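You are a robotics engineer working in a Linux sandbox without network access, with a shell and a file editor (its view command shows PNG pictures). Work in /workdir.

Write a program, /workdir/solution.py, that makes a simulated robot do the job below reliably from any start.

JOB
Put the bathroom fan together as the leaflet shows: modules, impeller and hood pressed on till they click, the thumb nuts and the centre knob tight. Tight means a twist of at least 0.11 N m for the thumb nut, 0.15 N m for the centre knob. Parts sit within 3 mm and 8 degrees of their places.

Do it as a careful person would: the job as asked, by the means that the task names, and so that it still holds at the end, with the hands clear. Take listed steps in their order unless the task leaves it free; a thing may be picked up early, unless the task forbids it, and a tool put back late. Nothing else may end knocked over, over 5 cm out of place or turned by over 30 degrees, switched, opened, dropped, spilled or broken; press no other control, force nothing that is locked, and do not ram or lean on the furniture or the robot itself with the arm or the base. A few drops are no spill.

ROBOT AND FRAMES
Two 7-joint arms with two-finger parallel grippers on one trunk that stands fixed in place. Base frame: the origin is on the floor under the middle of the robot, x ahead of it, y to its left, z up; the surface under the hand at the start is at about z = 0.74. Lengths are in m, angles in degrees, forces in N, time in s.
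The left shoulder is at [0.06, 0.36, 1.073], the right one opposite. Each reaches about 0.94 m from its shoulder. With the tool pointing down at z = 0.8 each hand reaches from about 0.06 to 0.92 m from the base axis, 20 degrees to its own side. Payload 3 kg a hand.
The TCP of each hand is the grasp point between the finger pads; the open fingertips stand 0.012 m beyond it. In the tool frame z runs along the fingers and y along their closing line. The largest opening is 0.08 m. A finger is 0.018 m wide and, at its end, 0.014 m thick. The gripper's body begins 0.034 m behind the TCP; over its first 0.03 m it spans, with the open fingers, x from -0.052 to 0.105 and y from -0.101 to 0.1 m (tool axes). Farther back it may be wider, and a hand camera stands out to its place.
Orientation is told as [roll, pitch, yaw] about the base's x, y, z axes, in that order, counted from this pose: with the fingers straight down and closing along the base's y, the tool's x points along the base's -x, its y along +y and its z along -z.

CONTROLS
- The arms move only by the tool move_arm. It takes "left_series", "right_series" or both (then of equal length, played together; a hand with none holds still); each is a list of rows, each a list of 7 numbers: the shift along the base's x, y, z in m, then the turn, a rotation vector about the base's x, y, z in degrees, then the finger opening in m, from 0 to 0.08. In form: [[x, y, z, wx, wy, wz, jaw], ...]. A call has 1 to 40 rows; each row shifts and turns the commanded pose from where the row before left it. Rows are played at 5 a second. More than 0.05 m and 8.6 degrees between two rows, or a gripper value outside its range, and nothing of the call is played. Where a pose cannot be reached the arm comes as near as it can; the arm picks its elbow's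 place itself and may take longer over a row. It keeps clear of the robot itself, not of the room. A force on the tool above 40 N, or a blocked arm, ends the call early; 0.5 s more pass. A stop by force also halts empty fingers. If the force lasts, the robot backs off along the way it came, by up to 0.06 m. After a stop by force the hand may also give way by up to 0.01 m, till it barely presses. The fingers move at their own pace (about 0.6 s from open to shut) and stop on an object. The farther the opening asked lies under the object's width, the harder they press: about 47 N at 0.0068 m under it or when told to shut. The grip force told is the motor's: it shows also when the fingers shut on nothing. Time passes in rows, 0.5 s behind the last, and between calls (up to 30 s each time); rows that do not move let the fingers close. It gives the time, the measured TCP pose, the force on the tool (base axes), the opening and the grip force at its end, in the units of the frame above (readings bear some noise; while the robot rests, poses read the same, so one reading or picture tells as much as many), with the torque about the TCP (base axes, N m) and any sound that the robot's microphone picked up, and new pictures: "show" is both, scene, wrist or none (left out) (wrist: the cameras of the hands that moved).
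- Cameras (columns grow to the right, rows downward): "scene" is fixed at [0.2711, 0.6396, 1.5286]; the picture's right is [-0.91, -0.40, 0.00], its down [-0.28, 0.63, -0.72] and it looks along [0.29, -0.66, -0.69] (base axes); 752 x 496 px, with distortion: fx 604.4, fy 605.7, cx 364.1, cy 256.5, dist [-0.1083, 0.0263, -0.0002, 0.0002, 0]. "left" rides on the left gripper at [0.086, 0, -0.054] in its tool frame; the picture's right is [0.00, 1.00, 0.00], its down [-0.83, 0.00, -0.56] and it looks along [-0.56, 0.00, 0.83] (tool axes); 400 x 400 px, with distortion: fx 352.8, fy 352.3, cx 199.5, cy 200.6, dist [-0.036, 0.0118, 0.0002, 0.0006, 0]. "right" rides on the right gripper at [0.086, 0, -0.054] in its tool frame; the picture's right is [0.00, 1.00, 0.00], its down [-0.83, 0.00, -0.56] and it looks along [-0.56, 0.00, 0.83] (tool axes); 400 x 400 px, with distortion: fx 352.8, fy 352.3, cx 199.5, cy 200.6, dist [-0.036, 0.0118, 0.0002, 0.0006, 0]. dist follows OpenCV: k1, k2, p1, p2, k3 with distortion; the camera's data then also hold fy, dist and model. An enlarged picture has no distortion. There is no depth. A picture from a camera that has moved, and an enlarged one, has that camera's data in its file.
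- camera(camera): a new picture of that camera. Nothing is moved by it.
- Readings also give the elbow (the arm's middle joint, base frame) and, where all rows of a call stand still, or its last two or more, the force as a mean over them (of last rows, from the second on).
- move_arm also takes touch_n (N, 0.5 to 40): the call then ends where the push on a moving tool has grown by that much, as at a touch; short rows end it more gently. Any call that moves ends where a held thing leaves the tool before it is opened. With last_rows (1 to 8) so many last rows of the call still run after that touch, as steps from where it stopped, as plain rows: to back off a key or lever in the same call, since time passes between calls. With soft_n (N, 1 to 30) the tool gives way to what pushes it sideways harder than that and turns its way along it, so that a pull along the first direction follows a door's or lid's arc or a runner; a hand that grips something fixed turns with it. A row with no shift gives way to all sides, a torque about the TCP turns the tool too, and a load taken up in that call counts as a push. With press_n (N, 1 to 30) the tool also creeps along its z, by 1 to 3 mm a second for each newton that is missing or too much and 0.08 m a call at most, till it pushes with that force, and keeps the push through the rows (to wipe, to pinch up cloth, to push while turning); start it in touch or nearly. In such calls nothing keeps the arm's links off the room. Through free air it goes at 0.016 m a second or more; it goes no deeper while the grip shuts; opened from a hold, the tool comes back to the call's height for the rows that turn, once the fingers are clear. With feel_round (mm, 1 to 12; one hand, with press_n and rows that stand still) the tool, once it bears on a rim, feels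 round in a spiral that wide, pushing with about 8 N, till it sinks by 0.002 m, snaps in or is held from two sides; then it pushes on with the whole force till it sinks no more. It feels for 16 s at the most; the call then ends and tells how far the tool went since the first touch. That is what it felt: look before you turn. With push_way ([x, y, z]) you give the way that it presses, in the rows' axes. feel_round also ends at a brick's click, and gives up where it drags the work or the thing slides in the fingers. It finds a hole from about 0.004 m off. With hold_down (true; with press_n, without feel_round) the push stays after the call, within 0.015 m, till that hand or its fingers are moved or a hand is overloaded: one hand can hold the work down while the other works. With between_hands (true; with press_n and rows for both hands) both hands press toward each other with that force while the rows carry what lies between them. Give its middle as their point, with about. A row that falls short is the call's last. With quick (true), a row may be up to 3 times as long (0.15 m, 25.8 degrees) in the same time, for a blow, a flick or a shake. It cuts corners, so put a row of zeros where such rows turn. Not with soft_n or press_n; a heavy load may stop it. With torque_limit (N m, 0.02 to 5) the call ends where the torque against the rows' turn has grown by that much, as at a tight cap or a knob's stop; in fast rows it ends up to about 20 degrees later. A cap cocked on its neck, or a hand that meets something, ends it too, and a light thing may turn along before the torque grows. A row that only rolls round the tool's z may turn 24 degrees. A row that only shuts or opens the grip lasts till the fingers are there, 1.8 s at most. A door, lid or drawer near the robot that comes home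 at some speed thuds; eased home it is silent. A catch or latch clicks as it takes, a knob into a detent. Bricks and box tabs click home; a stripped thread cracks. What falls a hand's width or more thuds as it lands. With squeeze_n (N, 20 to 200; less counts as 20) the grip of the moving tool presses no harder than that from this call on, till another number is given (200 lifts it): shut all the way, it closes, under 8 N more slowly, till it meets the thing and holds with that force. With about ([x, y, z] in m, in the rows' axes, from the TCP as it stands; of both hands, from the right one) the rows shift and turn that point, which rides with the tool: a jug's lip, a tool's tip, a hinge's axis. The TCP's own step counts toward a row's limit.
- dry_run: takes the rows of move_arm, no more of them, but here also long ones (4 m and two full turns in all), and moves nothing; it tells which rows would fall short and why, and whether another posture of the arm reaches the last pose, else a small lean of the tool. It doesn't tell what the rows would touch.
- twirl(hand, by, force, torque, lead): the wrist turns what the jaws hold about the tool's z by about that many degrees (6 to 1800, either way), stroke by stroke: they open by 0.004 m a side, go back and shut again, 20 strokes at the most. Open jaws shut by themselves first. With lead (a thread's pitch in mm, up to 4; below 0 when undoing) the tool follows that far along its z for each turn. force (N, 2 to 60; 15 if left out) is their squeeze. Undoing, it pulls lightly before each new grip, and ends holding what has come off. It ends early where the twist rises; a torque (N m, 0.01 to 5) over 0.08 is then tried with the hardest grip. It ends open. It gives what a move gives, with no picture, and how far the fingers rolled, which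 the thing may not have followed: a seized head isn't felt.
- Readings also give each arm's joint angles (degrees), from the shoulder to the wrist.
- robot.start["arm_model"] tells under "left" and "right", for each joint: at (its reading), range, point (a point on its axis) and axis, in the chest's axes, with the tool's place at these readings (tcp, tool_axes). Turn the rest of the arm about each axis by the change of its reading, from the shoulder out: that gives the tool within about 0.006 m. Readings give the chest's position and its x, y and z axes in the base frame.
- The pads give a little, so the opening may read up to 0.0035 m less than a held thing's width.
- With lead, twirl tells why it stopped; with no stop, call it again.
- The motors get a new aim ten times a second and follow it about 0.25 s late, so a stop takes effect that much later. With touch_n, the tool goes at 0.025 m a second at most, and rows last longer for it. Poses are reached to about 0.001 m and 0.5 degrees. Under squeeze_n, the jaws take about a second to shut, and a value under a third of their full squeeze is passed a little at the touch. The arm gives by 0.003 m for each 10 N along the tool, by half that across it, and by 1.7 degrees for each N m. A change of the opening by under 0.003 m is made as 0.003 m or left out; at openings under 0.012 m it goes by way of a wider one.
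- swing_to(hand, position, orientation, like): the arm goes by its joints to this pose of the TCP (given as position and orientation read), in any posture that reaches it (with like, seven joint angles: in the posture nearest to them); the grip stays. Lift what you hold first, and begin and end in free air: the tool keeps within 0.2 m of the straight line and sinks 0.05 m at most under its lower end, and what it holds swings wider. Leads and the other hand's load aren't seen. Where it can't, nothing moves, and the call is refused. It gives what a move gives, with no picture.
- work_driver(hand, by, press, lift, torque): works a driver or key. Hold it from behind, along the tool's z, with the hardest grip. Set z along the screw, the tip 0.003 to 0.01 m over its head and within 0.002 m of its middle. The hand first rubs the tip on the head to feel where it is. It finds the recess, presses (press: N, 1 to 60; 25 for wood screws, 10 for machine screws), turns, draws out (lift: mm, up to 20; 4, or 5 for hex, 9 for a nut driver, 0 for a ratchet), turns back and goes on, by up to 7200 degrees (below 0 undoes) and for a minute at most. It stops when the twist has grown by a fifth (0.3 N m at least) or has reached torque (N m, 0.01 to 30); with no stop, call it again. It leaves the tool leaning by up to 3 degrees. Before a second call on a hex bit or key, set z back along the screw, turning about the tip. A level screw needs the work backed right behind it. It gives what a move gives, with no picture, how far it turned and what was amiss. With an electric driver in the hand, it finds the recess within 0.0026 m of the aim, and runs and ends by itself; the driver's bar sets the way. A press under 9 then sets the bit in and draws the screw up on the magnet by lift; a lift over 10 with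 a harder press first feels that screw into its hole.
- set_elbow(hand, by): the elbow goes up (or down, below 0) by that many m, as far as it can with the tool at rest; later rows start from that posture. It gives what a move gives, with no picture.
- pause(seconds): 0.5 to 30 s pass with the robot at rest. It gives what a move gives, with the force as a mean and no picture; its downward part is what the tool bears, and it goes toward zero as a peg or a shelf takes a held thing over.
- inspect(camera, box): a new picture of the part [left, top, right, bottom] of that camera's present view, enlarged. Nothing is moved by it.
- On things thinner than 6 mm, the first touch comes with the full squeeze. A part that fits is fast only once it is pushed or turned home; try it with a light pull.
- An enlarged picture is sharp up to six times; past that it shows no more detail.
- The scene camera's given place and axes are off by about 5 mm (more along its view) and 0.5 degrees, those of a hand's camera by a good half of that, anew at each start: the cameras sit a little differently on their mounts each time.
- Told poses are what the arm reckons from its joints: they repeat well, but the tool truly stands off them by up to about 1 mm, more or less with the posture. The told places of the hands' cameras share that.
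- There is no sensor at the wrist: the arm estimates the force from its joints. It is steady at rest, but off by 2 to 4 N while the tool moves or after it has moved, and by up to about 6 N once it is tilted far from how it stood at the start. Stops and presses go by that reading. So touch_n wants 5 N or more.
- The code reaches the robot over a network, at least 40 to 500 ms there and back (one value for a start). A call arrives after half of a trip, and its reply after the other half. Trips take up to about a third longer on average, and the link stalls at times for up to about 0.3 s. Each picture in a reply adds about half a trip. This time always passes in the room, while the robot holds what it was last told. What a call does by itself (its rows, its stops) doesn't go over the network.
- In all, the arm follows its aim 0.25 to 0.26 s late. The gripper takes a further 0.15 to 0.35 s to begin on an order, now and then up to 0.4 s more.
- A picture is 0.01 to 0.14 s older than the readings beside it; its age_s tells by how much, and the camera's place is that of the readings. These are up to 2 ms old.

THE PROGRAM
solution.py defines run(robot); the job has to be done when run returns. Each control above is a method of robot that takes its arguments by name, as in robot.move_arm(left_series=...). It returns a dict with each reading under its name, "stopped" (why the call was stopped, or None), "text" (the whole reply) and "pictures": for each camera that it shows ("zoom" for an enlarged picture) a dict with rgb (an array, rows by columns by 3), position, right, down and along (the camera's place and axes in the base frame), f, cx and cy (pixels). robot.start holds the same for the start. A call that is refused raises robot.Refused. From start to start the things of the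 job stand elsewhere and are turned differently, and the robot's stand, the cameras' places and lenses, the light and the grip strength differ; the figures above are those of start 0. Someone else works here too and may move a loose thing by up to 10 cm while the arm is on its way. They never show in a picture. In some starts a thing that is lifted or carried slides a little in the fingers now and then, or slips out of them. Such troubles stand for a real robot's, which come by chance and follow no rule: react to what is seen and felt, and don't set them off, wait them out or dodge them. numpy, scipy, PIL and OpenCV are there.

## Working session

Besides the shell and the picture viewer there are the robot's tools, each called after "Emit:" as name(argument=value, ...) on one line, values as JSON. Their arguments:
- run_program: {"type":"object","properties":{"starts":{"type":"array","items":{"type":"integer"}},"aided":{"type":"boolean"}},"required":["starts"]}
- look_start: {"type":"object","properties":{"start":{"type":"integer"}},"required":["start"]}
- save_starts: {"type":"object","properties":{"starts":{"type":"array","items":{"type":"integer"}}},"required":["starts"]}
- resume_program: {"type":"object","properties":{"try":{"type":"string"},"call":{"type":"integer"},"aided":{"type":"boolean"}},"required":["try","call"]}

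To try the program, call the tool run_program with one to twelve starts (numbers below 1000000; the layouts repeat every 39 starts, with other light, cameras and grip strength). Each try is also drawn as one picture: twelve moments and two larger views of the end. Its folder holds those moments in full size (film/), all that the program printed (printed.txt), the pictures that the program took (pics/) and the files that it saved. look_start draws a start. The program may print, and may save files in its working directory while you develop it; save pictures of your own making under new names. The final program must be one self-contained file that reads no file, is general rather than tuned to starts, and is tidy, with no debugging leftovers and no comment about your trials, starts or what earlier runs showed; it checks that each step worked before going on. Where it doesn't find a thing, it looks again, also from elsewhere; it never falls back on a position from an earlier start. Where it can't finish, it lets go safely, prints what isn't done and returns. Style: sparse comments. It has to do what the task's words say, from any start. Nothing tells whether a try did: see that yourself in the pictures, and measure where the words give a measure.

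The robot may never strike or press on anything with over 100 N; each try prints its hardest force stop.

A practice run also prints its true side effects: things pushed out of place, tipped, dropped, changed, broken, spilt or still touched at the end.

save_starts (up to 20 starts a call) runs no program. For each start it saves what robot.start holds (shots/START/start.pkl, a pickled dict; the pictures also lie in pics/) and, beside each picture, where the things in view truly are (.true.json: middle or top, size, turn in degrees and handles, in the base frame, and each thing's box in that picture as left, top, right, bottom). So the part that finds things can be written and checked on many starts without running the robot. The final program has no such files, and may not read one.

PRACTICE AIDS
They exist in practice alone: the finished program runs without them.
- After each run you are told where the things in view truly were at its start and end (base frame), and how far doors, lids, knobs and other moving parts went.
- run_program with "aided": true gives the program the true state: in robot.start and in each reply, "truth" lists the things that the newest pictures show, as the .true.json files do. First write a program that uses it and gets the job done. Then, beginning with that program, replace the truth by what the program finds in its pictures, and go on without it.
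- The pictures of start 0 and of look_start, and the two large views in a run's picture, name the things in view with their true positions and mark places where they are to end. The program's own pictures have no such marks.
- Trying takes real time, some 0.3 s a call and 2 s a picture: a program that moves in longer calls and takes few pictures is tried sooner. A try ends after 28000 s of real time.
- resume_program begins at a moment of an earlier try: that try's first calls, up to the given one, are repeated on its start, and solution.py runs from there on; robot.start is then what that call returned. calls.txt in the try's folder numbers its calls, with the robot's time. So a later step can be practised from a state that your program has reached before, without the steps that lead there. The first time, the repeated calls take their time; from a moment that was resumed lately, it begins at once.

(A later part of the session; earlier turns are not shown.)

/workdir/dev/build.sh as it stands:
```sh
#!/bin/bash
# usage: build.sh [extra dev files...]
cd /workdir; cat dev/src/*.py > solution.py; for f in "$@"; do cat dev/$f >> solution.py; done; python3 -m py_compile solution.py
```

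```bash
cd /workdir; cat dev/src/70_job*
```

```text
# ---------------------------------------------------------------- the job

@dataclass(eq=False)
class Seat:
    """Where a part goes on the back plate. The heights are those of its underside."""
    kind: Kind
    at: tuple
    entry: float            # where it may first touch
    home: float
    play: float = 3.0       # how far above home it rests once it has gone in
    clicks: bool = False
    twist: float = 0.0      # N m that it has to bear once it is tight
    base: Kind = PLATE      # what it is lined up with
    part: Thing = None
    done: bool = False


SEARCH = np.vstack([0 * X, 0 * X, 1.3 * spoke([0, 180, 60, 240, 120, 300]), 2.3 * spoke([30, 210, 150, 330])])


def leaflet_order():
    middle = (0, 0)
    return [*(Seat(BUSH, stud[:2], 37, 10) for stud in STUDS),
            Seat(MOTOR, middle, 27, 9),
            *(Seat(NUT, stud[:2], 37, 23, 7.5, twist=0.11) for stud in STUDS),
            Seat(HUMIDITY, SOCKETS[HUMIDITY.name], 14, 5, 7.5, True),
            Seat(TIMER, SOCKETS[TIMER.name], 14, 5, 7.5, True),
            Seat(CAPACITOR, SOCKETS[CAPACITOR.name], 16, 4),
            Seat(IMPELLER, middle, 67, 48, 6, True, base=MOTOR),
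            Seat(HOOD, middle, 20, 4, 6, True),
            Seat(MAT, middle, 126, 82, base=HOOD),
            Seat(DISC, middle, 126, 100, 6, base=HOOD),
            Seat(KNOB, middle, 126, 116.5, 7.5, twist=0.15, base=HOOD)]


class Job(Bench):
    def __init__(self, robot):
        super().__init__(robot)
        self.seats = leaflet_order()

    @property
    def plate(self):
        return self.all_of(PLATE)[0]

    def goal(self, seat):
        base = self.all_of(seat.base)[0].pose
        return flat(*base[:2, 3], 0, heading(base[:3, 0])) @ shift(*seat.at, seat.home)

    # -------- the back plate

    @property
    def fan(self):
        """The back plate and whatever is on it."""
        inside = inv(self.plate.pose)
        return [thing for thing in self.others(self.arm.load) if np.abs(place(inside, thing.middle)[:2]).max() < 85]

    def move_fan(self, change):
        for thing in self.fan:
            thing.pose = change @ thing.pose

    def locate(self, least=0.75):
        """Measures where the fan stands, by its hood once that is on. Tells whether the hand could stay for it."""
        outside = next((hood for hood in self.all_of(HOOD) if hood.mounted), self.plate)
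        before = outside.pose
        stayed = self.see(outside, 6, least)
        if not stayed:
            self.overlook(outside.middle, 370)
        if not stayed and not self.see(outside, 12, 0.7):
            whole = replace(outside.kind, shape=Shape(*(place(inv(before), solid) for solid in solids(self.fan))))
            poses = [spun(before, a, outside.middle) for a in range(-42, 43, 3)]
            found = settle(self.look(outside.middle, 240, *self.fan), whole, poses, 115, 36)
            if found.support < 0.5:
                raise Lost("cannot find the fan")
            outside.pose = found.pose
        change, outside.pose = level(outside.pose, before[2, 3]) @ inv(before), before
        self.move_fan(change)
        return stayed

    def approach(self, pose):
        """Goes to pose(), which depends on where the fan stands, and measures the fan from there if it can."""
        for least in (0.75, 0.45):
            self.travel(pose())
            if self.locate(least):
                return
        self.travel(pose())

    def work_spot(self):
        """The best shift of the plate for reaching it and turning the nuts, and what lies in its way."""
        pose, steps = self.plate.pose, block(range(-300, 301, 10), range(-250, 251, 10), [0])
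        loose = self.others(*self.fan)
        studs, middles = place(pose, STUDS) + steps[:, None], pose[:3, 3] + steps
        sockets = place(pose, [(*at, 0) for at in SOCKETS.values()]) + steps[:, None]
        left, right = (arm.shoulder for arm in self.arms)
        lack = np.max([np.minimum(apart(studs, left), apart(studs, right)).max(1) - 770,
                       apart(sockets, left).max(1) - 810, apart(middles, right) - 780,
                       114 - read(distances(chart(solids(loose)) > 65), studs).min(1)], 0)
        if lack[len(steps) // 2] <= 0:
            return 0 * X, []
        cost = norm(steps, axis=1) / 10 + 2 * excess(lack, -15) + 100 * excess(lack, -4)
        cost += 2 * excess(62, read(self.inland, middles))
        track, crossed = steps[:, None, None] * np.linspace(0, 1, 12)[:, None, None] @ pose[:3, :3], []
        for thing in loose:
            x, y = ((thing.outline - pose[:2, 3]) @ pose[:2, :2]).T
            gaps = np.maximum(np.abs(x - track[..., 0]), np.abs(y - track[..., 1])).min(-1) - 91
            crossed.append(gaps.min(1) < np.minimum(10, gaps[:, 0] - 1))
            cost += crossed[-1] * (1e6 if thing.kind in LANDMARKS else 35)
        best = cost.argmin()
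        return steps[best], [thing for thing, hit in zip(loose, crossed) if hit[best]]

    def plan_slide(self, step):
        """The handiest pinch on the plate's rim for sliding it."""
        pose, fan = self.plate.pose, Relief(self.things)
        rest = Relief(self.others(*self.fan))
        sides = [pose @ turn(z=a) for a in range(0, 360, 90)]
        poses = np.vstack([tilted(place(side, (83.2, along, 8)), heading(side[:3, 1]) + np.r_[0, 180], (-20, 0, 20))
                           for side in sides for along in range(-60, 61, 15)])
        plans = []
        for arm in self.arms:
            cost = fan.costs(arm, poses, 16)
            cost += np.max([rest.costs(arm, shift(*step * part) @ poses, 3) for part in np.linspace(0, 1, 8)], 0)
            plans.append(Plan(cost.min(), self.plate, arm, poses[cost.argmin()], 8, 16, shift(*step)))
        return min(plans, key=lambda plan: plan.cost)

    def slide(self, step):
        plan, planned = self.plan_slide(step), self.plate.pose
        if np.isinf(plan.cost):
            raise Trouble("the back plate cannot be slid")
        self.use(plan.arm)
        arm = self.arm
        arm.jaw, arm.width = plan.opening, plan.width
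        self.travel(shift(z=70) @ plan.grasp)
        if self.locate():
            grasp = self.plate.pose @ inv(planned) @ plan.grasp
            arm.go(shift(z=70) @ grasp, grasp, touch_n=12)
            arm.grip(0, squeeze_n=200)
            start = arm.pose
            arm.play(arm.between(arm.aim, plan.goal @ arm.aim, 12))
            self.move_fan(shift(*(arm.at - start[:3, 3])[:2]))
            self.let_go()
            self.locate()

    def make_room(self):
        for _ in range(12):
            step, in_the_way = self.work_spot()
            if in_the_way:
                corners = self.plate.corners
                self.ferry(in_the_way[0], self.plate.middle + step, [np.vstack([corners, corners + step])])
            elif step.any():
                self.slide(step)
            else:
                return

    # -------- putting parts on

    def press(self, force, rest):
        """Pushes down in steps, giving way sideways, till it pushes with a force or something clicks."""
        arm = self.arm
        for _ in range(10):
            push = arm.force - rest
            if push[2] > force - 2 or arm.clicked:
                return
            down = 0.3 * min(10, force - push[2])
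            step = push * (0.12, 0.12, 0) - down * (Z + 0.25 * spoke(heading(arm.at - arm.shoulder)))
            if not arm.play([shift(*step) @ arm.aim]):
                return

    def fetch(self, seat):
        """Picks up a part for a seat. Gives the turn in which it is to go on."""
        for _ in range(8):
            self.gather([seat.kind], True)
            goal, loose = self.goal(seat), [thing for thing in self.all_of(seat.kind) if not thing.mounted]
            loose.sort(key=lambda thing: (thing.stands, apart(thing.middle, goal[:3, 3])))
            plans = [self.plan(thing, turns(goal, seat.kind), most_tilt=26) for thing in loose if loose[0].stands]
            if not any(plans):
                self.ferry(loose[0], goal[:3, 3])
                continue
            plan = min(filter(None, plans), key=lambda plan: plan.cost)
            if seat.kind.bulky:
                self.use(plan.arm)
                self.overlook(goal[:3, 3], 260)
                if not self.locate():
                    continue
            if self.take_hold(plan):
                return inv(goal) @ plan.goal
        raise Trouble(f"cannot get hold of the {seat.kind.name}")

    def insert(self, seat, spin):
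        arm, thing, gripped = self.arm, self.arm.load, self.arm.hold

        def hand(z):
            return shift(z=z - seat.home) @ self.goal(seat) @ spin @ inv(arm.hold) @ shift(*offset)

        for misses, offset in enumerate(SEARCH):
            if seat.kind.bulky:
                self.travel(hand(seat.entry + 20))
            else:
                self.approach(lambda: hand(seat.entry + 20))
            if not self.see_load() and misses:
                raise Trouble(f"the {thing.kind.name} has slipped")
            arm.go(hand(seat.entry + 18))
            rest, arm.clicked = arm.force, False
            arm.feel(hand(seat.home - 4))
            if not arm.holding:
                raise Trouble(f"the {thing.kind.name} has slipped out")
            if arm.clicked or thing.pose[2, 3] < seat.home + seat.play:
                break
        else:
            raise Trouble(f"the {thing.kind.name} does not go on")
        if not seat.clicks and (arm.pose @ gripped)[2, 3] > seat.entry - 1.5:
            raise Trouble(f"the {thing.kind.name} has slid too far in the fingers")
        self.press(46 if seat.clicks else 10, rest)
        if seat.clicks and not arm.clicked:
            raise Trouble(f"the {thing.kind.name} has not clicked")
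        if not seat.clicks and (not arm.holding or thing.pose[2, 3] < seat.home - 7):
            raise Trouble(f"the {thing.kind.name} has missed its seat")
        arm.load, seat.part, thing.mounted = None, thing, True
        thing.pose = level(self.goal(seat) @ spin, max(thing.pose[2, 3], seat.home))
        self.let_go()

    def sits(self, seat, above):
        """Measures a part on its seat. Tells whether it is there, and no more than so far above home."""
        self.locate()
        thing = seat.part
        found = fit([self.look_at(thing, 6)], thing.kind, thing.pose, (0.7, 0.7, 2, 0.3, 0.3, 1), 3.0)
        error = found.pose[:3, 3] - self.goal(seat)[:3, 3]
        if found.support < 0.3 or norm(error[:2]) > 3 or error[2] > above:
            return False
        thing.pose = found.pose
        return True

    def start_over(self, seat):
        thing, seat.part = seat.part, None
        thing.mounted = False
        self.seek(thing)
        raise Trouble(f"the {thing.kind.name} did not sit as it should")

    def install(self, seat):
        if not all(other.done for other in self.seats if other.kind is NUT):
            self.make_room()
        if not seat.part:
            self.insert(seat, self.fetch(seat))
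        # A part that has clicked or is on its thread is never pulled off again.
        if not self.sits(seat, seat.play) and not (seat.clicks or seat.twist):
            self.start_over(seat)
        if seat.twist:
            self.screw(seat)
        seat.done = True

    # -------- screwing

    def straddle(self, seat):
        """Brings the open fingers round a nut or knob on its thread."""
        arm, thing = self.arm, seat.part
        arm.width = thing.kind.widths[0]
        arm.jaw = arm.width + 9

        def hand(above):
            at = (*self.goal(seat)[:2, 3], thing.pose[2, 3] + thing.kind.grip + above)
            return tool(*at, arm.middle_yaw(shift(*at)))

        self.approach(lambda: hand(40))
        arm.go(hand(30), hand(1.5), touch_n=12)

    def tighten(self, seat):
        """Turns on while pressing down, which keeps the fan from turning along. Gives the twist borne."""
        arm, idle, twists = self.arm, [], []
        for _ in range(3):
            arm.roll(-4, 4)
            idle.append(arm.twist)
        rest, arm.clicked = arm.force, False
        arm.grip(0, squeeze_n=200)
        if not arm.holding:
            raise Trouble(f"the fingers did not close on the {seat.kind.name}")
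        self.press(16, rest)
        # The pads may slide over the ribs before they bite.
        while len(twists) < 8 and sum(twists[-2:]) / 2 < seat.twist + 0.17:
            arm.roll(-5, 5)
            twists.append(arm.twist - np.mean(idle))
        arm.play([arm.pose])
        self.let_go()
        return np.convolve(twists, (0.5, 0.5)).max()

    def screw(self, seat):
        thing, tight = seat.part, 0
        self.use(self.arm_for(thing.middle))
        for _ in range(10):
            self.straddle(seat)
            rolled, seated = self.arm.twirl(800, 0.06)
            if self.arm.gap < self.arm.width - 2:
                self.start_over(seat)
            thing.pose = level(thing.pose, max(seat.home, thing.pose[2, 3] - PITCH * rolled / 360))
            if seated:
                self.straddle(seat)
                if self.tighten(seat) > seat.twist + 0.04:
                    tight += 1
                    if self.sits(seat, 2.5) or tight == 3:
                        return
        raise Trouble(f"the {thing.kind.name} does not get tight")

    # -------- when something has gone wrong

    def leads(self, kind, relief):
        """A part may also have fallen onto its own seat."""
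        seat = next(seat for seat in self.seats if not seat.done)
        own = [place(self.goal(seat), (kind.shape.middle + 8) * Z)] if seat.kind is kind else []
        return own + super().leads(kind, relief)

    def release(self):
        """Frees the hand. What it holds is put on the table."""
        arm, thing = self.arm, self.arm.load
        if thing and arm.holding:
            self.rise(40)
            goals, costs = self.open_places(thing, np.eye(4), self.plate.middle)
            costs += Relief(self.others(thing)).costs(arm, goals @ inv(arm.hold), arm.width + 8)
            self.put_down(goals[costs.argmin()])
            return
        arm.load = None
        arm.grip(min(80, max(arm.jaw, arm.gap + 8)))
        with suppress(Trouble):
            self.rise()

    def recover(self):
        thing = self.arm.load
        self.release()
        if self.arm.wound_up:
            self.park()
        if any(apart(self.arm.at, plate.middle) < 150 for plate in self.all_of(PLATE)):
            with suppress(Lost):
                self.locate()
        if thing:
            self.seek(thing)

    def persist(self, step):
        """Tries a step till it works, with the hand freed in between."""
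        patience = 8
        while True:
            if patience % 4 == 0:
                for arm in self.arms:
                    arm.shunned.clear()
            try:
                if patience < 8:
                    self.recover()
                return step()
            except (Trouble, self.arm.robot.Refused) as trouble:
                print(trouble)
                patience -= 4 if isinstance(trouble, Lost) else 1
                if patience <= 0:
                    raise Trouble("giving up") from trouble

    def assemble(self):
        self.persist(self.survey)
        for seat in self.seats:
            self.persist(lambda: self.install(seat))

    def withdraw(self):
        """Lets go safely, whatever the state, and takes the hand away."""
        with suppress(Trouble):
            if not self.seats[-1].done:
                self.release()
        with suppress(Trouble):
            if self.arm.load:
                self.arm.feel(level(self.arm.aim, 12))
                self.let_go()
            self.park()


def run(robot):
    job = Job(robot)
    try:
        job.assemble()
    except Trouble as trouble:
        print(trouble)
    finally:
        job.withdraw()
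    left = [seat.kind.name for seat in job.seats if not seat.done]
    print("not done: " + ", ".join(left) if left else "the fan is together")
```

```bash
cd /workdir; ls runs/060_start1060; cat runs/060_start1060/printed.txt | head -30; grep -n -i "impeller" runs/060_start1060/log.txt | head -80
```

```text
calls.txt
film
film.png
log.txt
pics
printed.txt
solution.py
state_125.pkl
state_147.pkl
state_164.pkl
state_182.pkl
state_251.pkl
state_321.pkl
state_382.pkl
state_423.pkl
state_466.pkl
state_484.pkl
state_561.pkl
state_586.pkl
state_607.pkl
state_623.pkl
state_658.pkl
state_76.pkl
tumble_548.pkl
tumble_549.pkl
tumble_550.pkl
tumble_551.pkl
tumble_552.pkl
tumble_553.pkl
tumble_554.pkl
tumble_555.pkl
tumble_561.pkl
x_0004_identify_plate.jpg
x_0005_identify_hood.jpg
x_0006_find_leaflet_leaflet.jpg
x_0006_identify_hood.jpg
x_0009_identify_hood.jpg
x_0029_identify_hood.jpg
x_0030_identify_hood.jpg
x_0031_identify_disc.jpg
x_0032_identify_impeller.jpg
x_0033_identify_module.jpg
x_0034_identify_module.jpg
x_0035_identify_capacitor.jpg
x_0036_identify_nut.jpg
x_0037_identify_bush.jpg
x_0038_identify_bush.jpg
x_0039_identify_bush.jpg
x_0040_identify_motor.jpg
x_0041_identify_knob.jpg
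x_0042_identify_knob.jpg
x_0045_identify_hood.jpg
x_0046_identify_nut.jpg
x_0047_identify_nut.jpg
x_0048_identify_knob.jpg
x_0049_identify_knob.jpg
x_0052_identify_hood.jpg
x_0053_identify_hood.jpg
x_0054_identify_disc.jpg
x_0055_identify_disc.jpg
x_0056_identify_knob.jpg
x_0057_identify_knob.jpg
x_0060_identify_hood.jpg
x_0061_identify_hood.jpg
x_0062_identify_knob.jpg
x_0063_identify_knob.jpg
x_0067_identify_hood.jpg
x_0068_identify_hood.jpg
x_0069_identify_disc.jpg
x_0070_identify_knob.jpg
x_0071_identify_knob.jpg
x_0074_identify_hood.jpg
x_0075_identify_mat.jpg
x_0076_identify_knob.jpg
x_0079_see_bush.jpg
x_0083_see_load_bush.jpg
x_0088_see_bush.jpg
x_0090_see_nut.jpg
x_0094_see_load_nut.jpg
x_0099_see_nut.jpg
x_0101_see_plate.jpg
x_0108_see_plate.jpg
x_0110_see_bush.jpg
x_0114_see_plate.jpg
x_0115_see_load_bush.jpg
x_0124_see_plate.jpg
x_0125_sits_bush.jpg
x_0127_see_bush.jpg
x_0131_see_plate.jpg
x_0132_see_load_bush.jpg
x_0136_see_plate.jpg
x_0137_see_load_bush.jpg
x_0146_see_plate.jpg
x_0147_sits_bush.jpg
x_0149_see_bush.jpg
x_0153_see_plate.jpg
x_0154_see_load_bush.jpg
x_0163_see_plate.jpg
x_0164_sits_bush.jpg
x_0166_see_plate.jpg
x_0168_see_motor.jpg
x_0172_see_load_motor.jpg
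x_0181_see_plate.jpg
x_0182_sits_motor.jpg
x_0184_see_nut.jpg
x_0188_see_plate.jpg
x_0189_see_load_nut.jpg
x_0198_see_plate.jpg
x_0199_sits_nut.jpg
x_0201_see_plate.jpg
x_0207_see_plate.jpg
x_0213_see_plate.jpg
x_0219_see_plate.jpg
x_0225_see_plate.jpg
x_0250_see_plate.jpg
x_0251_sits_nut.jpg
x_0253_see_nut.jpg
x_0257_see_plate.jpg
x_0258_see_load_nut.jpg
x_0268_see_plate.jpg
x_0269_sits_nut.jpg
x_0272_see_plate.jpg
x_0278_see_plate.jpg
x_0284_see_plate.jpg
x_0290_see_plate.jpg
x_0296_see_plate.jpg
x_0320_see_plate.jpg
x_0321_sits_nut.jpg
x_0323_see_nut.jpg
x_0327_see_plate.jpg
x_0328_see_load_nut.jpg
x_0337_see_plate.jpg
x_0338_sits_nut.jpg
x_0341_see_plate.jpg
x_0347_see_plate.jpg
x_0353_see_plate.jpg
x_0359_see_plate.jpg
x_0381_see_plate.jpg
x_0382_sits_nut.jpg
x_0384_see_module.jpg
x_0388_see_load_module.jpg
x_0393_see_module.jpg
x_0395_see_module.jpg
x_0399_see_load_module.jpg
x_0404_see_module.jpg
x_0406_see_module.jpg
x_0410_see_plate.jpg
x_0411_see_load_module.jpg
x_0422_see_plate.jpg
x_0423_sits_module.jpg
x_0425_see_module.jpg
x_0429_see_load_module.jpg
x_0434_see_module.jpg
x_0437_see_module.jpg
x_0441_see_load_module.jpg
x_0446_see_module.jpg
x_0448_see_module.jpg
x_0452_see_plate.jpg
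x_0453_see_load_module.jpg
x_0465_see_plate.jpg
x_0466_sits_module.jpg
x_0469_see_capacitor.jpg
x_0473_see_plate.jpg
x_0474_see_load_capacitor.jpg
x_0483_see_plate.jpg
x_0484_sits_capacitor.jpg
x_0486_see_plate.jpg
x_0488_see_impeller.jpg
x_0492_see_load_impeller.jpg
x_0496_see_load_impeller.jpg
x_0500_see_load_impeller.jpg
x_0504_see_load_impeller.jpg
x_0508_see_load_impeller.jpg
x_0512_see_load_impeller.jpg
x_0516_see_load_impeller.jpg
x_0520_see_load_impeller.jpg
x_0524_see_load_impeller.jpg
x_0528_see_load_impeller.jpg
x_0532_see_load_impeller.jpg
x_0536_see_load_impeller.jpg
x_0541_see_load_impeller.jpg
x_0548_tumble1_impeller.jpg
x_0549_tumble1_impeller.jpg
x_0550_tumble1_impeller.jpg
x_0551_tumble1_impeller.jpg
x_0552_tumble1_impeller.jpg
x_0553_tumble1_impeller.jpg
x_0554_tumble1_impeller.jpg
x_0555_tumble1_impeller.jpg
x_0561_tumble3_impeller.jpg
x_0563_see_plate.jpg
x_0565_see_impeller.jpg
x_0569_see_load_impeller.jpg
x_0573_see_load_impeller.jpg
x_0585_see_plate.jpg
x_0586_sits_impeller.jpg
x_0589_see_plate.jpg
x_0591_see_hood.jpg
x_0595_see_load_hood.jpg
x_0606_see_hood.jpg
x_0607_sits_hood.jpg
x_0609_see_hood.jpg
x_0611_see_mat.jpg
x_0615_see_load_mat.jpg
x_0622_see_hood.jpg
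x_0623_sits_mat.jpg
x_0625_see_hood.jpg
x_0627_see_disc.jpg
x_0631_see_load_disc.jpg
x_0635_see_load_disc.jpg
x_0639_see_load_disc.jpg
x_0643_see_load_disc.jpg
x_0647_see_load_disc.jpg
x_0657_see_hood.jpg
x_0658_sits_disc.jpg
x_0660_see_knob.jpg
x_0664_see_hood.jpg
x_0665_see_load_knob.jpg
x_0675_see_hood.jpg
x_0676_sits_knob.jpg
x_0679_see_hood.jpg
x_0685_see_hood.jpg
x_0691_see_hood.jpg
x_0697_see_hood.jpg
x_0703_see_hood.jpg
x_0725_see_hood.jpg
x_0726_sits_knob.jpg
the impeller does not go on
the fan is together
14:  53.8 #32   identify impeller 0.95/73 [899.9 338.1   0. ] y0 l0 err[ 0.9  2.1 -0.3] tilt0
329:1291.8 #484  install ======== impeller
332:1295.3 #486   take_hold impeller l[899.9 338.1  30.9] y0 t20 cost 33
333:1300.1 #488    see impeller 0.92/75 [899.6 337.5   0. ] y0 l0 err[ 0.6  1.5 -0.3] tilt0
336:1309.7 #492    see_load impeller 0.53/70 [698.5  18.9  88.6] y-72 l0 err[ 0.5 -0.1  0.2] tilt0
337:1309.7 #492    see_load True ERR impeller prior[ 2.  -1.1 -1.7] raw[ 1.1 -1.5 -8.4] used[ 3.  -1.3 -1. ] hold [ 9.3  0.3 29.4] gap 32.9
339:1315.7 #496    see_load impeller 0.53/70 [697.9  19.1  87.7] y-72 l0 err[ 0.9 -1.9  0.4] tilt0
340:1315.7 #496    see_load True ERR impeller prior[ 3.9 -0.6 -0.6] raw[ 4.  -1.2 -4.9] used[ 3.5 -1.2 -0.4] hold [ 9.1  0.4 29.2] gap 32.9
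342:1321.8 #500    see_load impeller 0.53/70 [697.6  20.3  86.9] y-72 l0 err[ 1.6 -1.6 -0.4] tilt0
343:1321.8 #500    see_load True ERR impeller prior[ 3.8 -0.3 -1.2] raw[ 3.7 -0.6 -5.7] used[ 3.3 -0.4 -1. ] hold [ 9.   0.6 29.1] gap 32.9
345:1327.9 #504    see_load impeller 0.53/70 [697.8  18.1  87.9] y-72 l0 err[ 1.7 -1.9 -0.5] tilt0
346:1327.9 #504    see_load True ERR impeller prior[ 4.4  0.  -1. ] raw[ 4.1 -0.3 -5.7] used[ 3.6 -0.3 -0.9] hold [ 8.8  0.7 29. ] gap 32.9
348:1334.1 #508    see_load impeller 0.56/70 [698.1  19.8  87. ] y-72 l1 err[ 1.2 -2.1 -0.4] tilt1
349:1334.1 #508    see_load True ERR impeller prior[ 4.4 -0.5 -0.8] raw[ 4.2 -0.8 -5.6] used[ 3.8 -0.7 -0.7] hold [ 8.7  0.8 28.9] gap 32.9
351:1340.1 #512    see_load impeller 0.56/70 [695.7  18.7  86.9] y-72 l0 err[ 0.8 -1.3 -0.5] tilt0
352:1340.1 #512    see_load True ERR impeller prior[ 3.6 -0.4 -0.8] raw[ 3.1 -0.9 -5.6] used[ 2.9 -0.8 -0.7] hold [ 8.7  0.9 28.8] gap 32.9
354:1346.2 #516    see_load impeller 0.56/70 [698.7  18.4  87.3] y-72 l1 err[ 1.6 -2.5 -0. ] tilt1
355:1346.2 #516    see_load True ERR impeller prior[ 4.6  0.2 -0.3] raw[ 4.5 -0.4 -5.2] used[ 4.1 -0.3 -0.3] hold [ 8.6  1.  28.8] gap 32.9
357:1352.4 #520    see_load impeller 0.54/70 [696.3  19.2  86.8] y-72 l0 err[ 1.2 -1.8  0.4] tilt0
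358:1352.4 #520    see_load True ERR impeller prior[ 4.3 -0.1  0.1] raw[ 3.8 -0.7 -4.8] used[ 3.7 -0.4  0.2] hold [ 8.5  1.  28.7] gap 32.9
360:1358.6 #524    see_load impeller 0.56/70 [697.1  21.4  86.1] y-72 l0 err[ 1.1 -1.6 -0.2] tilt0
361:1358.6 #524    see_load True ERR impeller prior[ 4.1 -0.2 -0.5] raw[ 3.4 -1.1 -5.3] used[ 3.4 -0.7 -0.4] hold [ 8.5  1.1 28.7] gap 32.9
363:1364.7 #528    see_load impeller 0.53/70 [696.   17.7  87.4] y-72 l0 err[ 1.  -1.3  0.1] tilt0
364:1364.7 #528    see_load True ERR impeller prior[ 4.  -0.  -0.1] raw[ 3.2 -0.9 -5. ] used[ 3.3 -0.6 -0.2] hold [ 8.5  1.2 28.7] gap 32.9
366:1370.9 #532    see_load impeller 0.59/70 [698.9  17.5  87.6] y-72 l1 err[ 1.9 -2.3 -0.8] tilt1
367:1370.9 #532    see_load True ERR impeller prior[ 4.   0.6 -0.9] raw[ 3.2 -0.4 -5.5] used[ 3.6  0.1 -0.8] hold [ 8.4  1.3 28.6] gap 32.9
369:1377.2 #536    see_load impeller 0.53/70 [695.   20.5  86.7] y-72 l0 err[ 2.  -2.4 -0.7] tilt0
370:1377.2 #536    see_load True ERR impeller prior[ 4.4  0.7 -0.7] raw[ 3.5 -0.2 -5.5] used[ 4.   0.2 -0.7] hold [ 8.4  1.3 28.6] gap 32.9
372:1381.6 #538    !! insert the impeller does not go on
373:1381.6 #538   !! install the impeller does not go on
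376:1386.2 #541    see_load impeller 0.40/70 [729.8 240.4  16.7] y-60 l1 err[ 2.6 -1.4  0.3] tilt0
377:1386.2 #541    see_load False ERR impeller prior[4.1 0.4 0.1] raw[ 2.9  0.4 -4.7] used[3.6 0.5 0.1] hold [ 8.4  1.3 28.6] gap 32.9
379:1392.6 #545   seek impeller
380:1395.6 #546    rummage impeller
381:1395.6 #548     tumble 1 impeller [697.9  18.5  68.7] 0.56/73 [679.   22.1  42.7] y177 l20 err[ -45.  -216.8   41.6] tilt0 1s
382:1395.6 #549     tumble 1 impeller [718.  242.   12.7] 0.93/73 [726.9 243.1   0.3] y2 l1 err[-0.   1.2 -0. ] tilt0 1s
383:1395.6 #550     tumble 1 impeller [728.  244.   12.7] 0.95/74 [727.3 243.   -0.4] y-62 l0 err[ 0.4  1.  -0.7] tilt0 0s
384:1395.6 #551     tumble 1 impeller [750.  300.   12.7] 0.39/74 [731.9 285.1  -0.2] y-60 l3 err[ 4.3 43.4 -0.6] tilt0 0s
385:1395.6 #552     tumble 1 impeller [788.  254.   12.7] 0.33/73 [771.9 228.6   5.8] y-108 l61 err[34.4 -9.9 -1. ] tilt0 1s
386:1395.6 #553     tumble 1 impeller [680.  280.   12.7] 0.45/73 [693.1 289.1   1.8] y93 l18 err[-30.4  49.1   0.8] tilt0 1s
387:1395.6 #554     tumble 1 impeller [698.  192.   12.7] 1.00/25 [709.1 169.4  34.2] y-41 l57 err[-22.8 -82.   28.1] tilt0 1s
388:1395.6 #555     tumble 1 impeller [758.  192.   12.7] 0.32/73 [726.4 213.2   1.8] y151 l23 err[  1.3 -24.1   0.4] tilt0 0s
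389:1413.8 #561      tumble 3 impeller [727.4 243.   12.3] 0.95/222 [727.7 243.   -0. ] y61 l0 err[ 0.6  1.  -0.4] tilt0 3s
391:1413.8 #561  install ======== impeller
394:1421.2 #563   take_hold impeller l[727.6 243.   28.5] y-60 t0 cost 0
395:1425.1 #565    see impeller 0.89/75 [727.6 243.    0. ] y-78 l0 err[ 0.6  1.  -0.3] tilt0
398:1433.6 #569    see_load impeller 0.87/70 [699.1  18.2  87.4] y-87 l1 err[1.1 1.4 0.1] tilt0
399:1433.6 #569    see_load True ERR impeller prior[ 0.3 -0.8 -0.4] raw[-0.5 -1.  -6. ] used[-0.3  0.1 -0. ] hold [ 0.1  1.2 28.6] gap 32.9
401:1439.7 #573    see_load impeller 0.94/70 [697.9  17.7  86.8] y-87 l1 err[ 0.9  0.9 -0.6] tilt0
402:1439.7 #573    see_load True ERR impeller prior[ 0.3 -0.2 -0.7] raw[-0.7 -0.6 -6.4] used[-0.1 -0.  -0.4] hold [-0.1  1.4 28.5] gap 32.9
408:1454.1 #586   sits impeller 0.92/75 [697.2  18.5  47.7] y-87 l0 err[ 0.2  1.5 -0.7] tilt0
```

```bash
cd /workdir; cat dev/src/40_arm.py
```

```text
# ---------------------------------------------------------------- one arm

CAMERA = np.array([[0, -0.828, -0.5607, 86], [1, 0, 0, 0], [0, -0.5607, 0.828, -54], [0, 0, 0, 1]])
STRETCH = 712.0     # the farthest that the wrist gets from the shoulder
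SWING = 150.0       # how far the hand turns either way from the middle of its range
FINGER = lattice((-9.5, 9.5), (-1, 16), (-10, 12), 4.5), lattice((-12, 12), (3, 27), (-35, -10), 8)
BODY = np.vstack([lattice((-22, 22), (-104, 104), (-50, -35), 10), lattice((-32, 32), (-104, 104), (-105, -50), 12),
                  lattice((-54, -30), (-45, 45), (-82, -46), 10), lattice((-45, 45), (-45, 45), (-200, -105), 18),
                  place(CAMERA, lattice((-24, 24), (-13, 13), (-26, 0), 9))])


def fingers(gap):
    return [(solid + Y * gap / 2) * (1, side, 1) for solid in FINGER for side in (1, -1)]


def between_pads(width):
    """The way that the fingertips take as they shut on something."""
    return block((-8, 0, 8), np.outer(width / 2 + np.arange(-3, 6, 2), (1, -1)).ravel(), (0, 12))


class Arm:
    def __init__(self, robot, side):
        self.robot, self.side = robot, side
        self.sign = 1 if side == "left" else -1
        self.shoulder = np.array([60.0, 360 * self.sign, 333])
        self.lens = robot.start["pictures"].get(side) or robot.camera(camera=side)["pictures"][side]
        self.mount = np.eye(4)
        self.clicked = False
        self.shunned = []
        self.load, self.hold, self.width = None, None, 0.0
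        self.take(robot.start)
        self.aim, self.jaw = self.pose, 80.0
        self.camera = inv(self.pose) @ camera_pose(self.lens)

    def take(self, reply):
        self.pose = shift(*(np.array(reply[self.side + "_position"]) * 1000 - TABLE))
        self.pose[:3, :3] = Rotation.from_euler("xyz", reply[self.side + "_orientation"], degrees=True).as_matrix()
        self.pose = self.pose @ DOWN
        self.gap = reply[self.side + "_finger_gap"] * 1000
        self.force = np.array(reply[self.side + "_wrist_force"])
        self.twist = reply[self.side + "_wrist_torque"][2]
        self.joints = np.array(reply[self.side + "_joint angles"])
        self.stop = reply["stopped"] or ("out of reach" if "out of reach" in reply["text"] else None)
        self.clicked |= bool(re.search("heard:.*(snap|click)", reply["text"]))
        self.carry()

    def carry(self):
        if self.load:
            self.load.pose = self.pose @ self.hold

    @property
    def at(self):
        return self.pose[:3, 3]

    @property
    def holding(self):
        return -6 < self.gap - self.width < 2

    @property
    def wound_up(self):
        return abs(self.joints[2]) > 80 or abs(self.joints[4]) > 140

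    @property
    def level_frame(self):
        """A level frame at the TCP with y along the fingers' closing line."""
        return flat(*self.at, heading(self.pose[:3, 1]) - 90)

    def middle_yaw(self, poses):
        return heading(poses[..., :3, 3] - self.shoulder) - 45 * self.sign

    def yaw(self, poses):
        """The turn about the vertical, counted so that the wrist never passes through its stop."""
        upright, middle = poses @ DOWN, self.middle_yaw(poses)
        angle = np.arctan2(upright[..., 1, 0] - upright[..., 0, 1], upright[..., 0, 0] + upright[..., 1, 1])
        return middle + wrap(np.degrees(angle) - middle)

    def wrist(self, poses):
        axis = poses[..., :3, 2]
        flange = poses[..., :3, 3] - 207 * axis
        out = flange - self.shoulder
        out -= np.sum(out * axis, -1, keepdims=True) * axis
        return flange - 88 * out / norm(out, axis=-1, keepdims=True)

    def stretch(self, poses):
        return norm(self.wrist(poses) - self.shoulder, axis=-1)

    def dislike(self, poses):
        """An extra cost for poses like those that have failed."""
        cost = np.zeros(len(poses))
        for bad, price in self.shunned:
            near = norm((poses - bad)[:, :3, 3] / (25, 25, 90), axis=1) < 1
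            unlike = norm((poses - bad)[near, :3, :3], axis=(1, 2))
            cost[near] += np.where(unlike < 0.6, price, 25 * excess(1.6, unlike))
        return cost

    def drawn_in(self, pose):
        """The pose, or one nearer to the shoulder if it is out of reach."""
        return shift(*spoke(heading(self.shoulder - pose[:3, 3])) * 1.15 * excess(self.stretch(pose), STRETCH)) @ pose

    def between(self, a, b, pace=45.0):
        """Poses from a to b, a row apart."""
        a, b = (np.r_[p[:3, 3], self.yaw(p), rotvec(turn(z=-self.yaw(p)) @ p @ DOWN)] for p in (a, b))
        n = int(np.ceil(max(1, norm((b - a)[:3]) / pace, norm((b - a)[3:]) / 8)))
        return [flat(*v[:4]) @ turn(*v[4:]) @ DOWN for v in np.linspace(a, b, n + 1)[1:]]

    def play(self, poses, **options):
        """Moves through poses. Tells whether the last one was reached without a stop."""
        rows = [np.r_[(b - a)[:3, 3] / 1000, rotvec(b @ inv(a)), self.jaw / 1000].round(7).tolist()
                for a, b in zip([self.aim, *poses], poses)]
        for first in range(0, len(rows), 40):
            self.take(self.robot.move_arm(**{self.side + "_series": rows[first:first + 40]}, **options))
            if self.stop:
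                self.aim = self.pose
                return False
        self.aim = poses[-1]
        return True

    def go(self, *goals, pace=45.0, **options):
        """Moves through free air."""
        path = sum((self.between(a, b, pace) for a, b in zip([self.aim, *goals], goals)), [self.aim])
        if not self.play(path[1:], **options):
            trouble = Trouble(f"the {self.side} hand was stopped: {self.stop}")
            if "left the tool" not in self.stop:
                self.shunned.append((goals[-1], np.inf if self.stop == "out of reach" else 40))
            if self.stop == "out of reach":
                near = np.argmin([norm((pose - self.pose) * (100, 100, 100, 1)) for pose in path])
                self.play(self.between(self.pose, path[near]) + path[near::-1])
            raise trouble
        # The readings scatter about the commanded pose, so half the difference is taken for drift.
        self.aim = self.aim @ nudge(np.r_[(inv(self.aim) @ self.pose)[:3, 3], rotvec(inv(self.aim) @ self.pose)] / 2)

    def feel(self, goal, force=7.0):
        """Moves until it touches something. Tells whether it did."""
        return not self.play(self.between(self.aim, goal, 2.2), touch_n=force)

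    def roll(self, angle, pace, **options):
        """Turns the upright hand about its own axis."""
        steps = np.linspace(0, angle, int(abs(angle) / pace + 0.999) + 1)[1:]
        return not len(steps) or self.play([self.aim @ turn(z=-step) for step in steps], **options)

    def grip(self, opening, **options):
        self.jaw = opening
        self.play([self.aim], **options)

    def unwind(self):
        """Brings the shoulder back to its usual posture, with the hand ending where it is."""
        like = [-self.sign * heading(self.at - self.shoulder), 15, 0, 110, 0, 55, self.joints[6]]
        orientation = Rotation.from_matrix((self.pose @ DOWN)[:3, :3]).as_euler("xyz", degrees=True)
        with suppress(self.robot.Refused):
            self.take(self.robot.swing_to(hand=self.side, position=((self.at + TABLE) / 1000).tolist(),
                                          orientation=orientation.tolist(), like=np.round(like, 1).tolist()))
            self.aim = self.pose

    def twirl(self, angle, torque):
        """Screws down what is between the fingers, and backs off. Gives the angle and whether the torque was met."""
        reply = self.robot.twirl(hand=self.side, by=angle, torque=torque, lead=PITCH)
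        self.take(reply)
        self.aim, self.jaw = self.pose, self.gap
        rolled = re.search(r"fingers rolled: (-?[\d.]+)", reply["text"])
        reached = "twist" in (self.stop or "")
        self.play([shift(z=25) @ self.aim])
        self.roll(-self.sign * (self.joints[6] + 45), 20)
        return float(rolled[1]) if rolled else 0.0, reached

    def picture(self, point=None, radius=None):
        """The whole picture, or an enlargement about a point."""
        size = np.array(self.lens["rgb"].shape[1::-1])
        box = np.r_[0, 0, size]
        if point is not None:
            local = place(inv(self.pose @ self.camera @ self.mount), point)
            local[2] = max(local[2], 1.0)
            half = np.clip(self.lens["f"] * radius / local[2], 34, size.min() / 2)
            middle = local[:2] / local[2] * self.lens["f"] + (self.lens["cx"], self.lens["cy"])
            middle = np.clip(middle, half, size - half)
            box = np.r_[middle - half, middle + half]
        picture = self.robot.inspect(camera=self.side, box=box.round().astype(int).tolist())["pictures"]["zoom"]
        self.pose = camera_pose(picture) @ inv(self.camera)
        self.carry()
        return picture
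```

```bash
cd /workdir; cp -r dev/src dev/old/src_062; dev/build.sh; wc -l solution.py; grep -n -i -E "truth|dbg|debug|open\(|pickle" solution.py
```

```text
1771 solution.py
```

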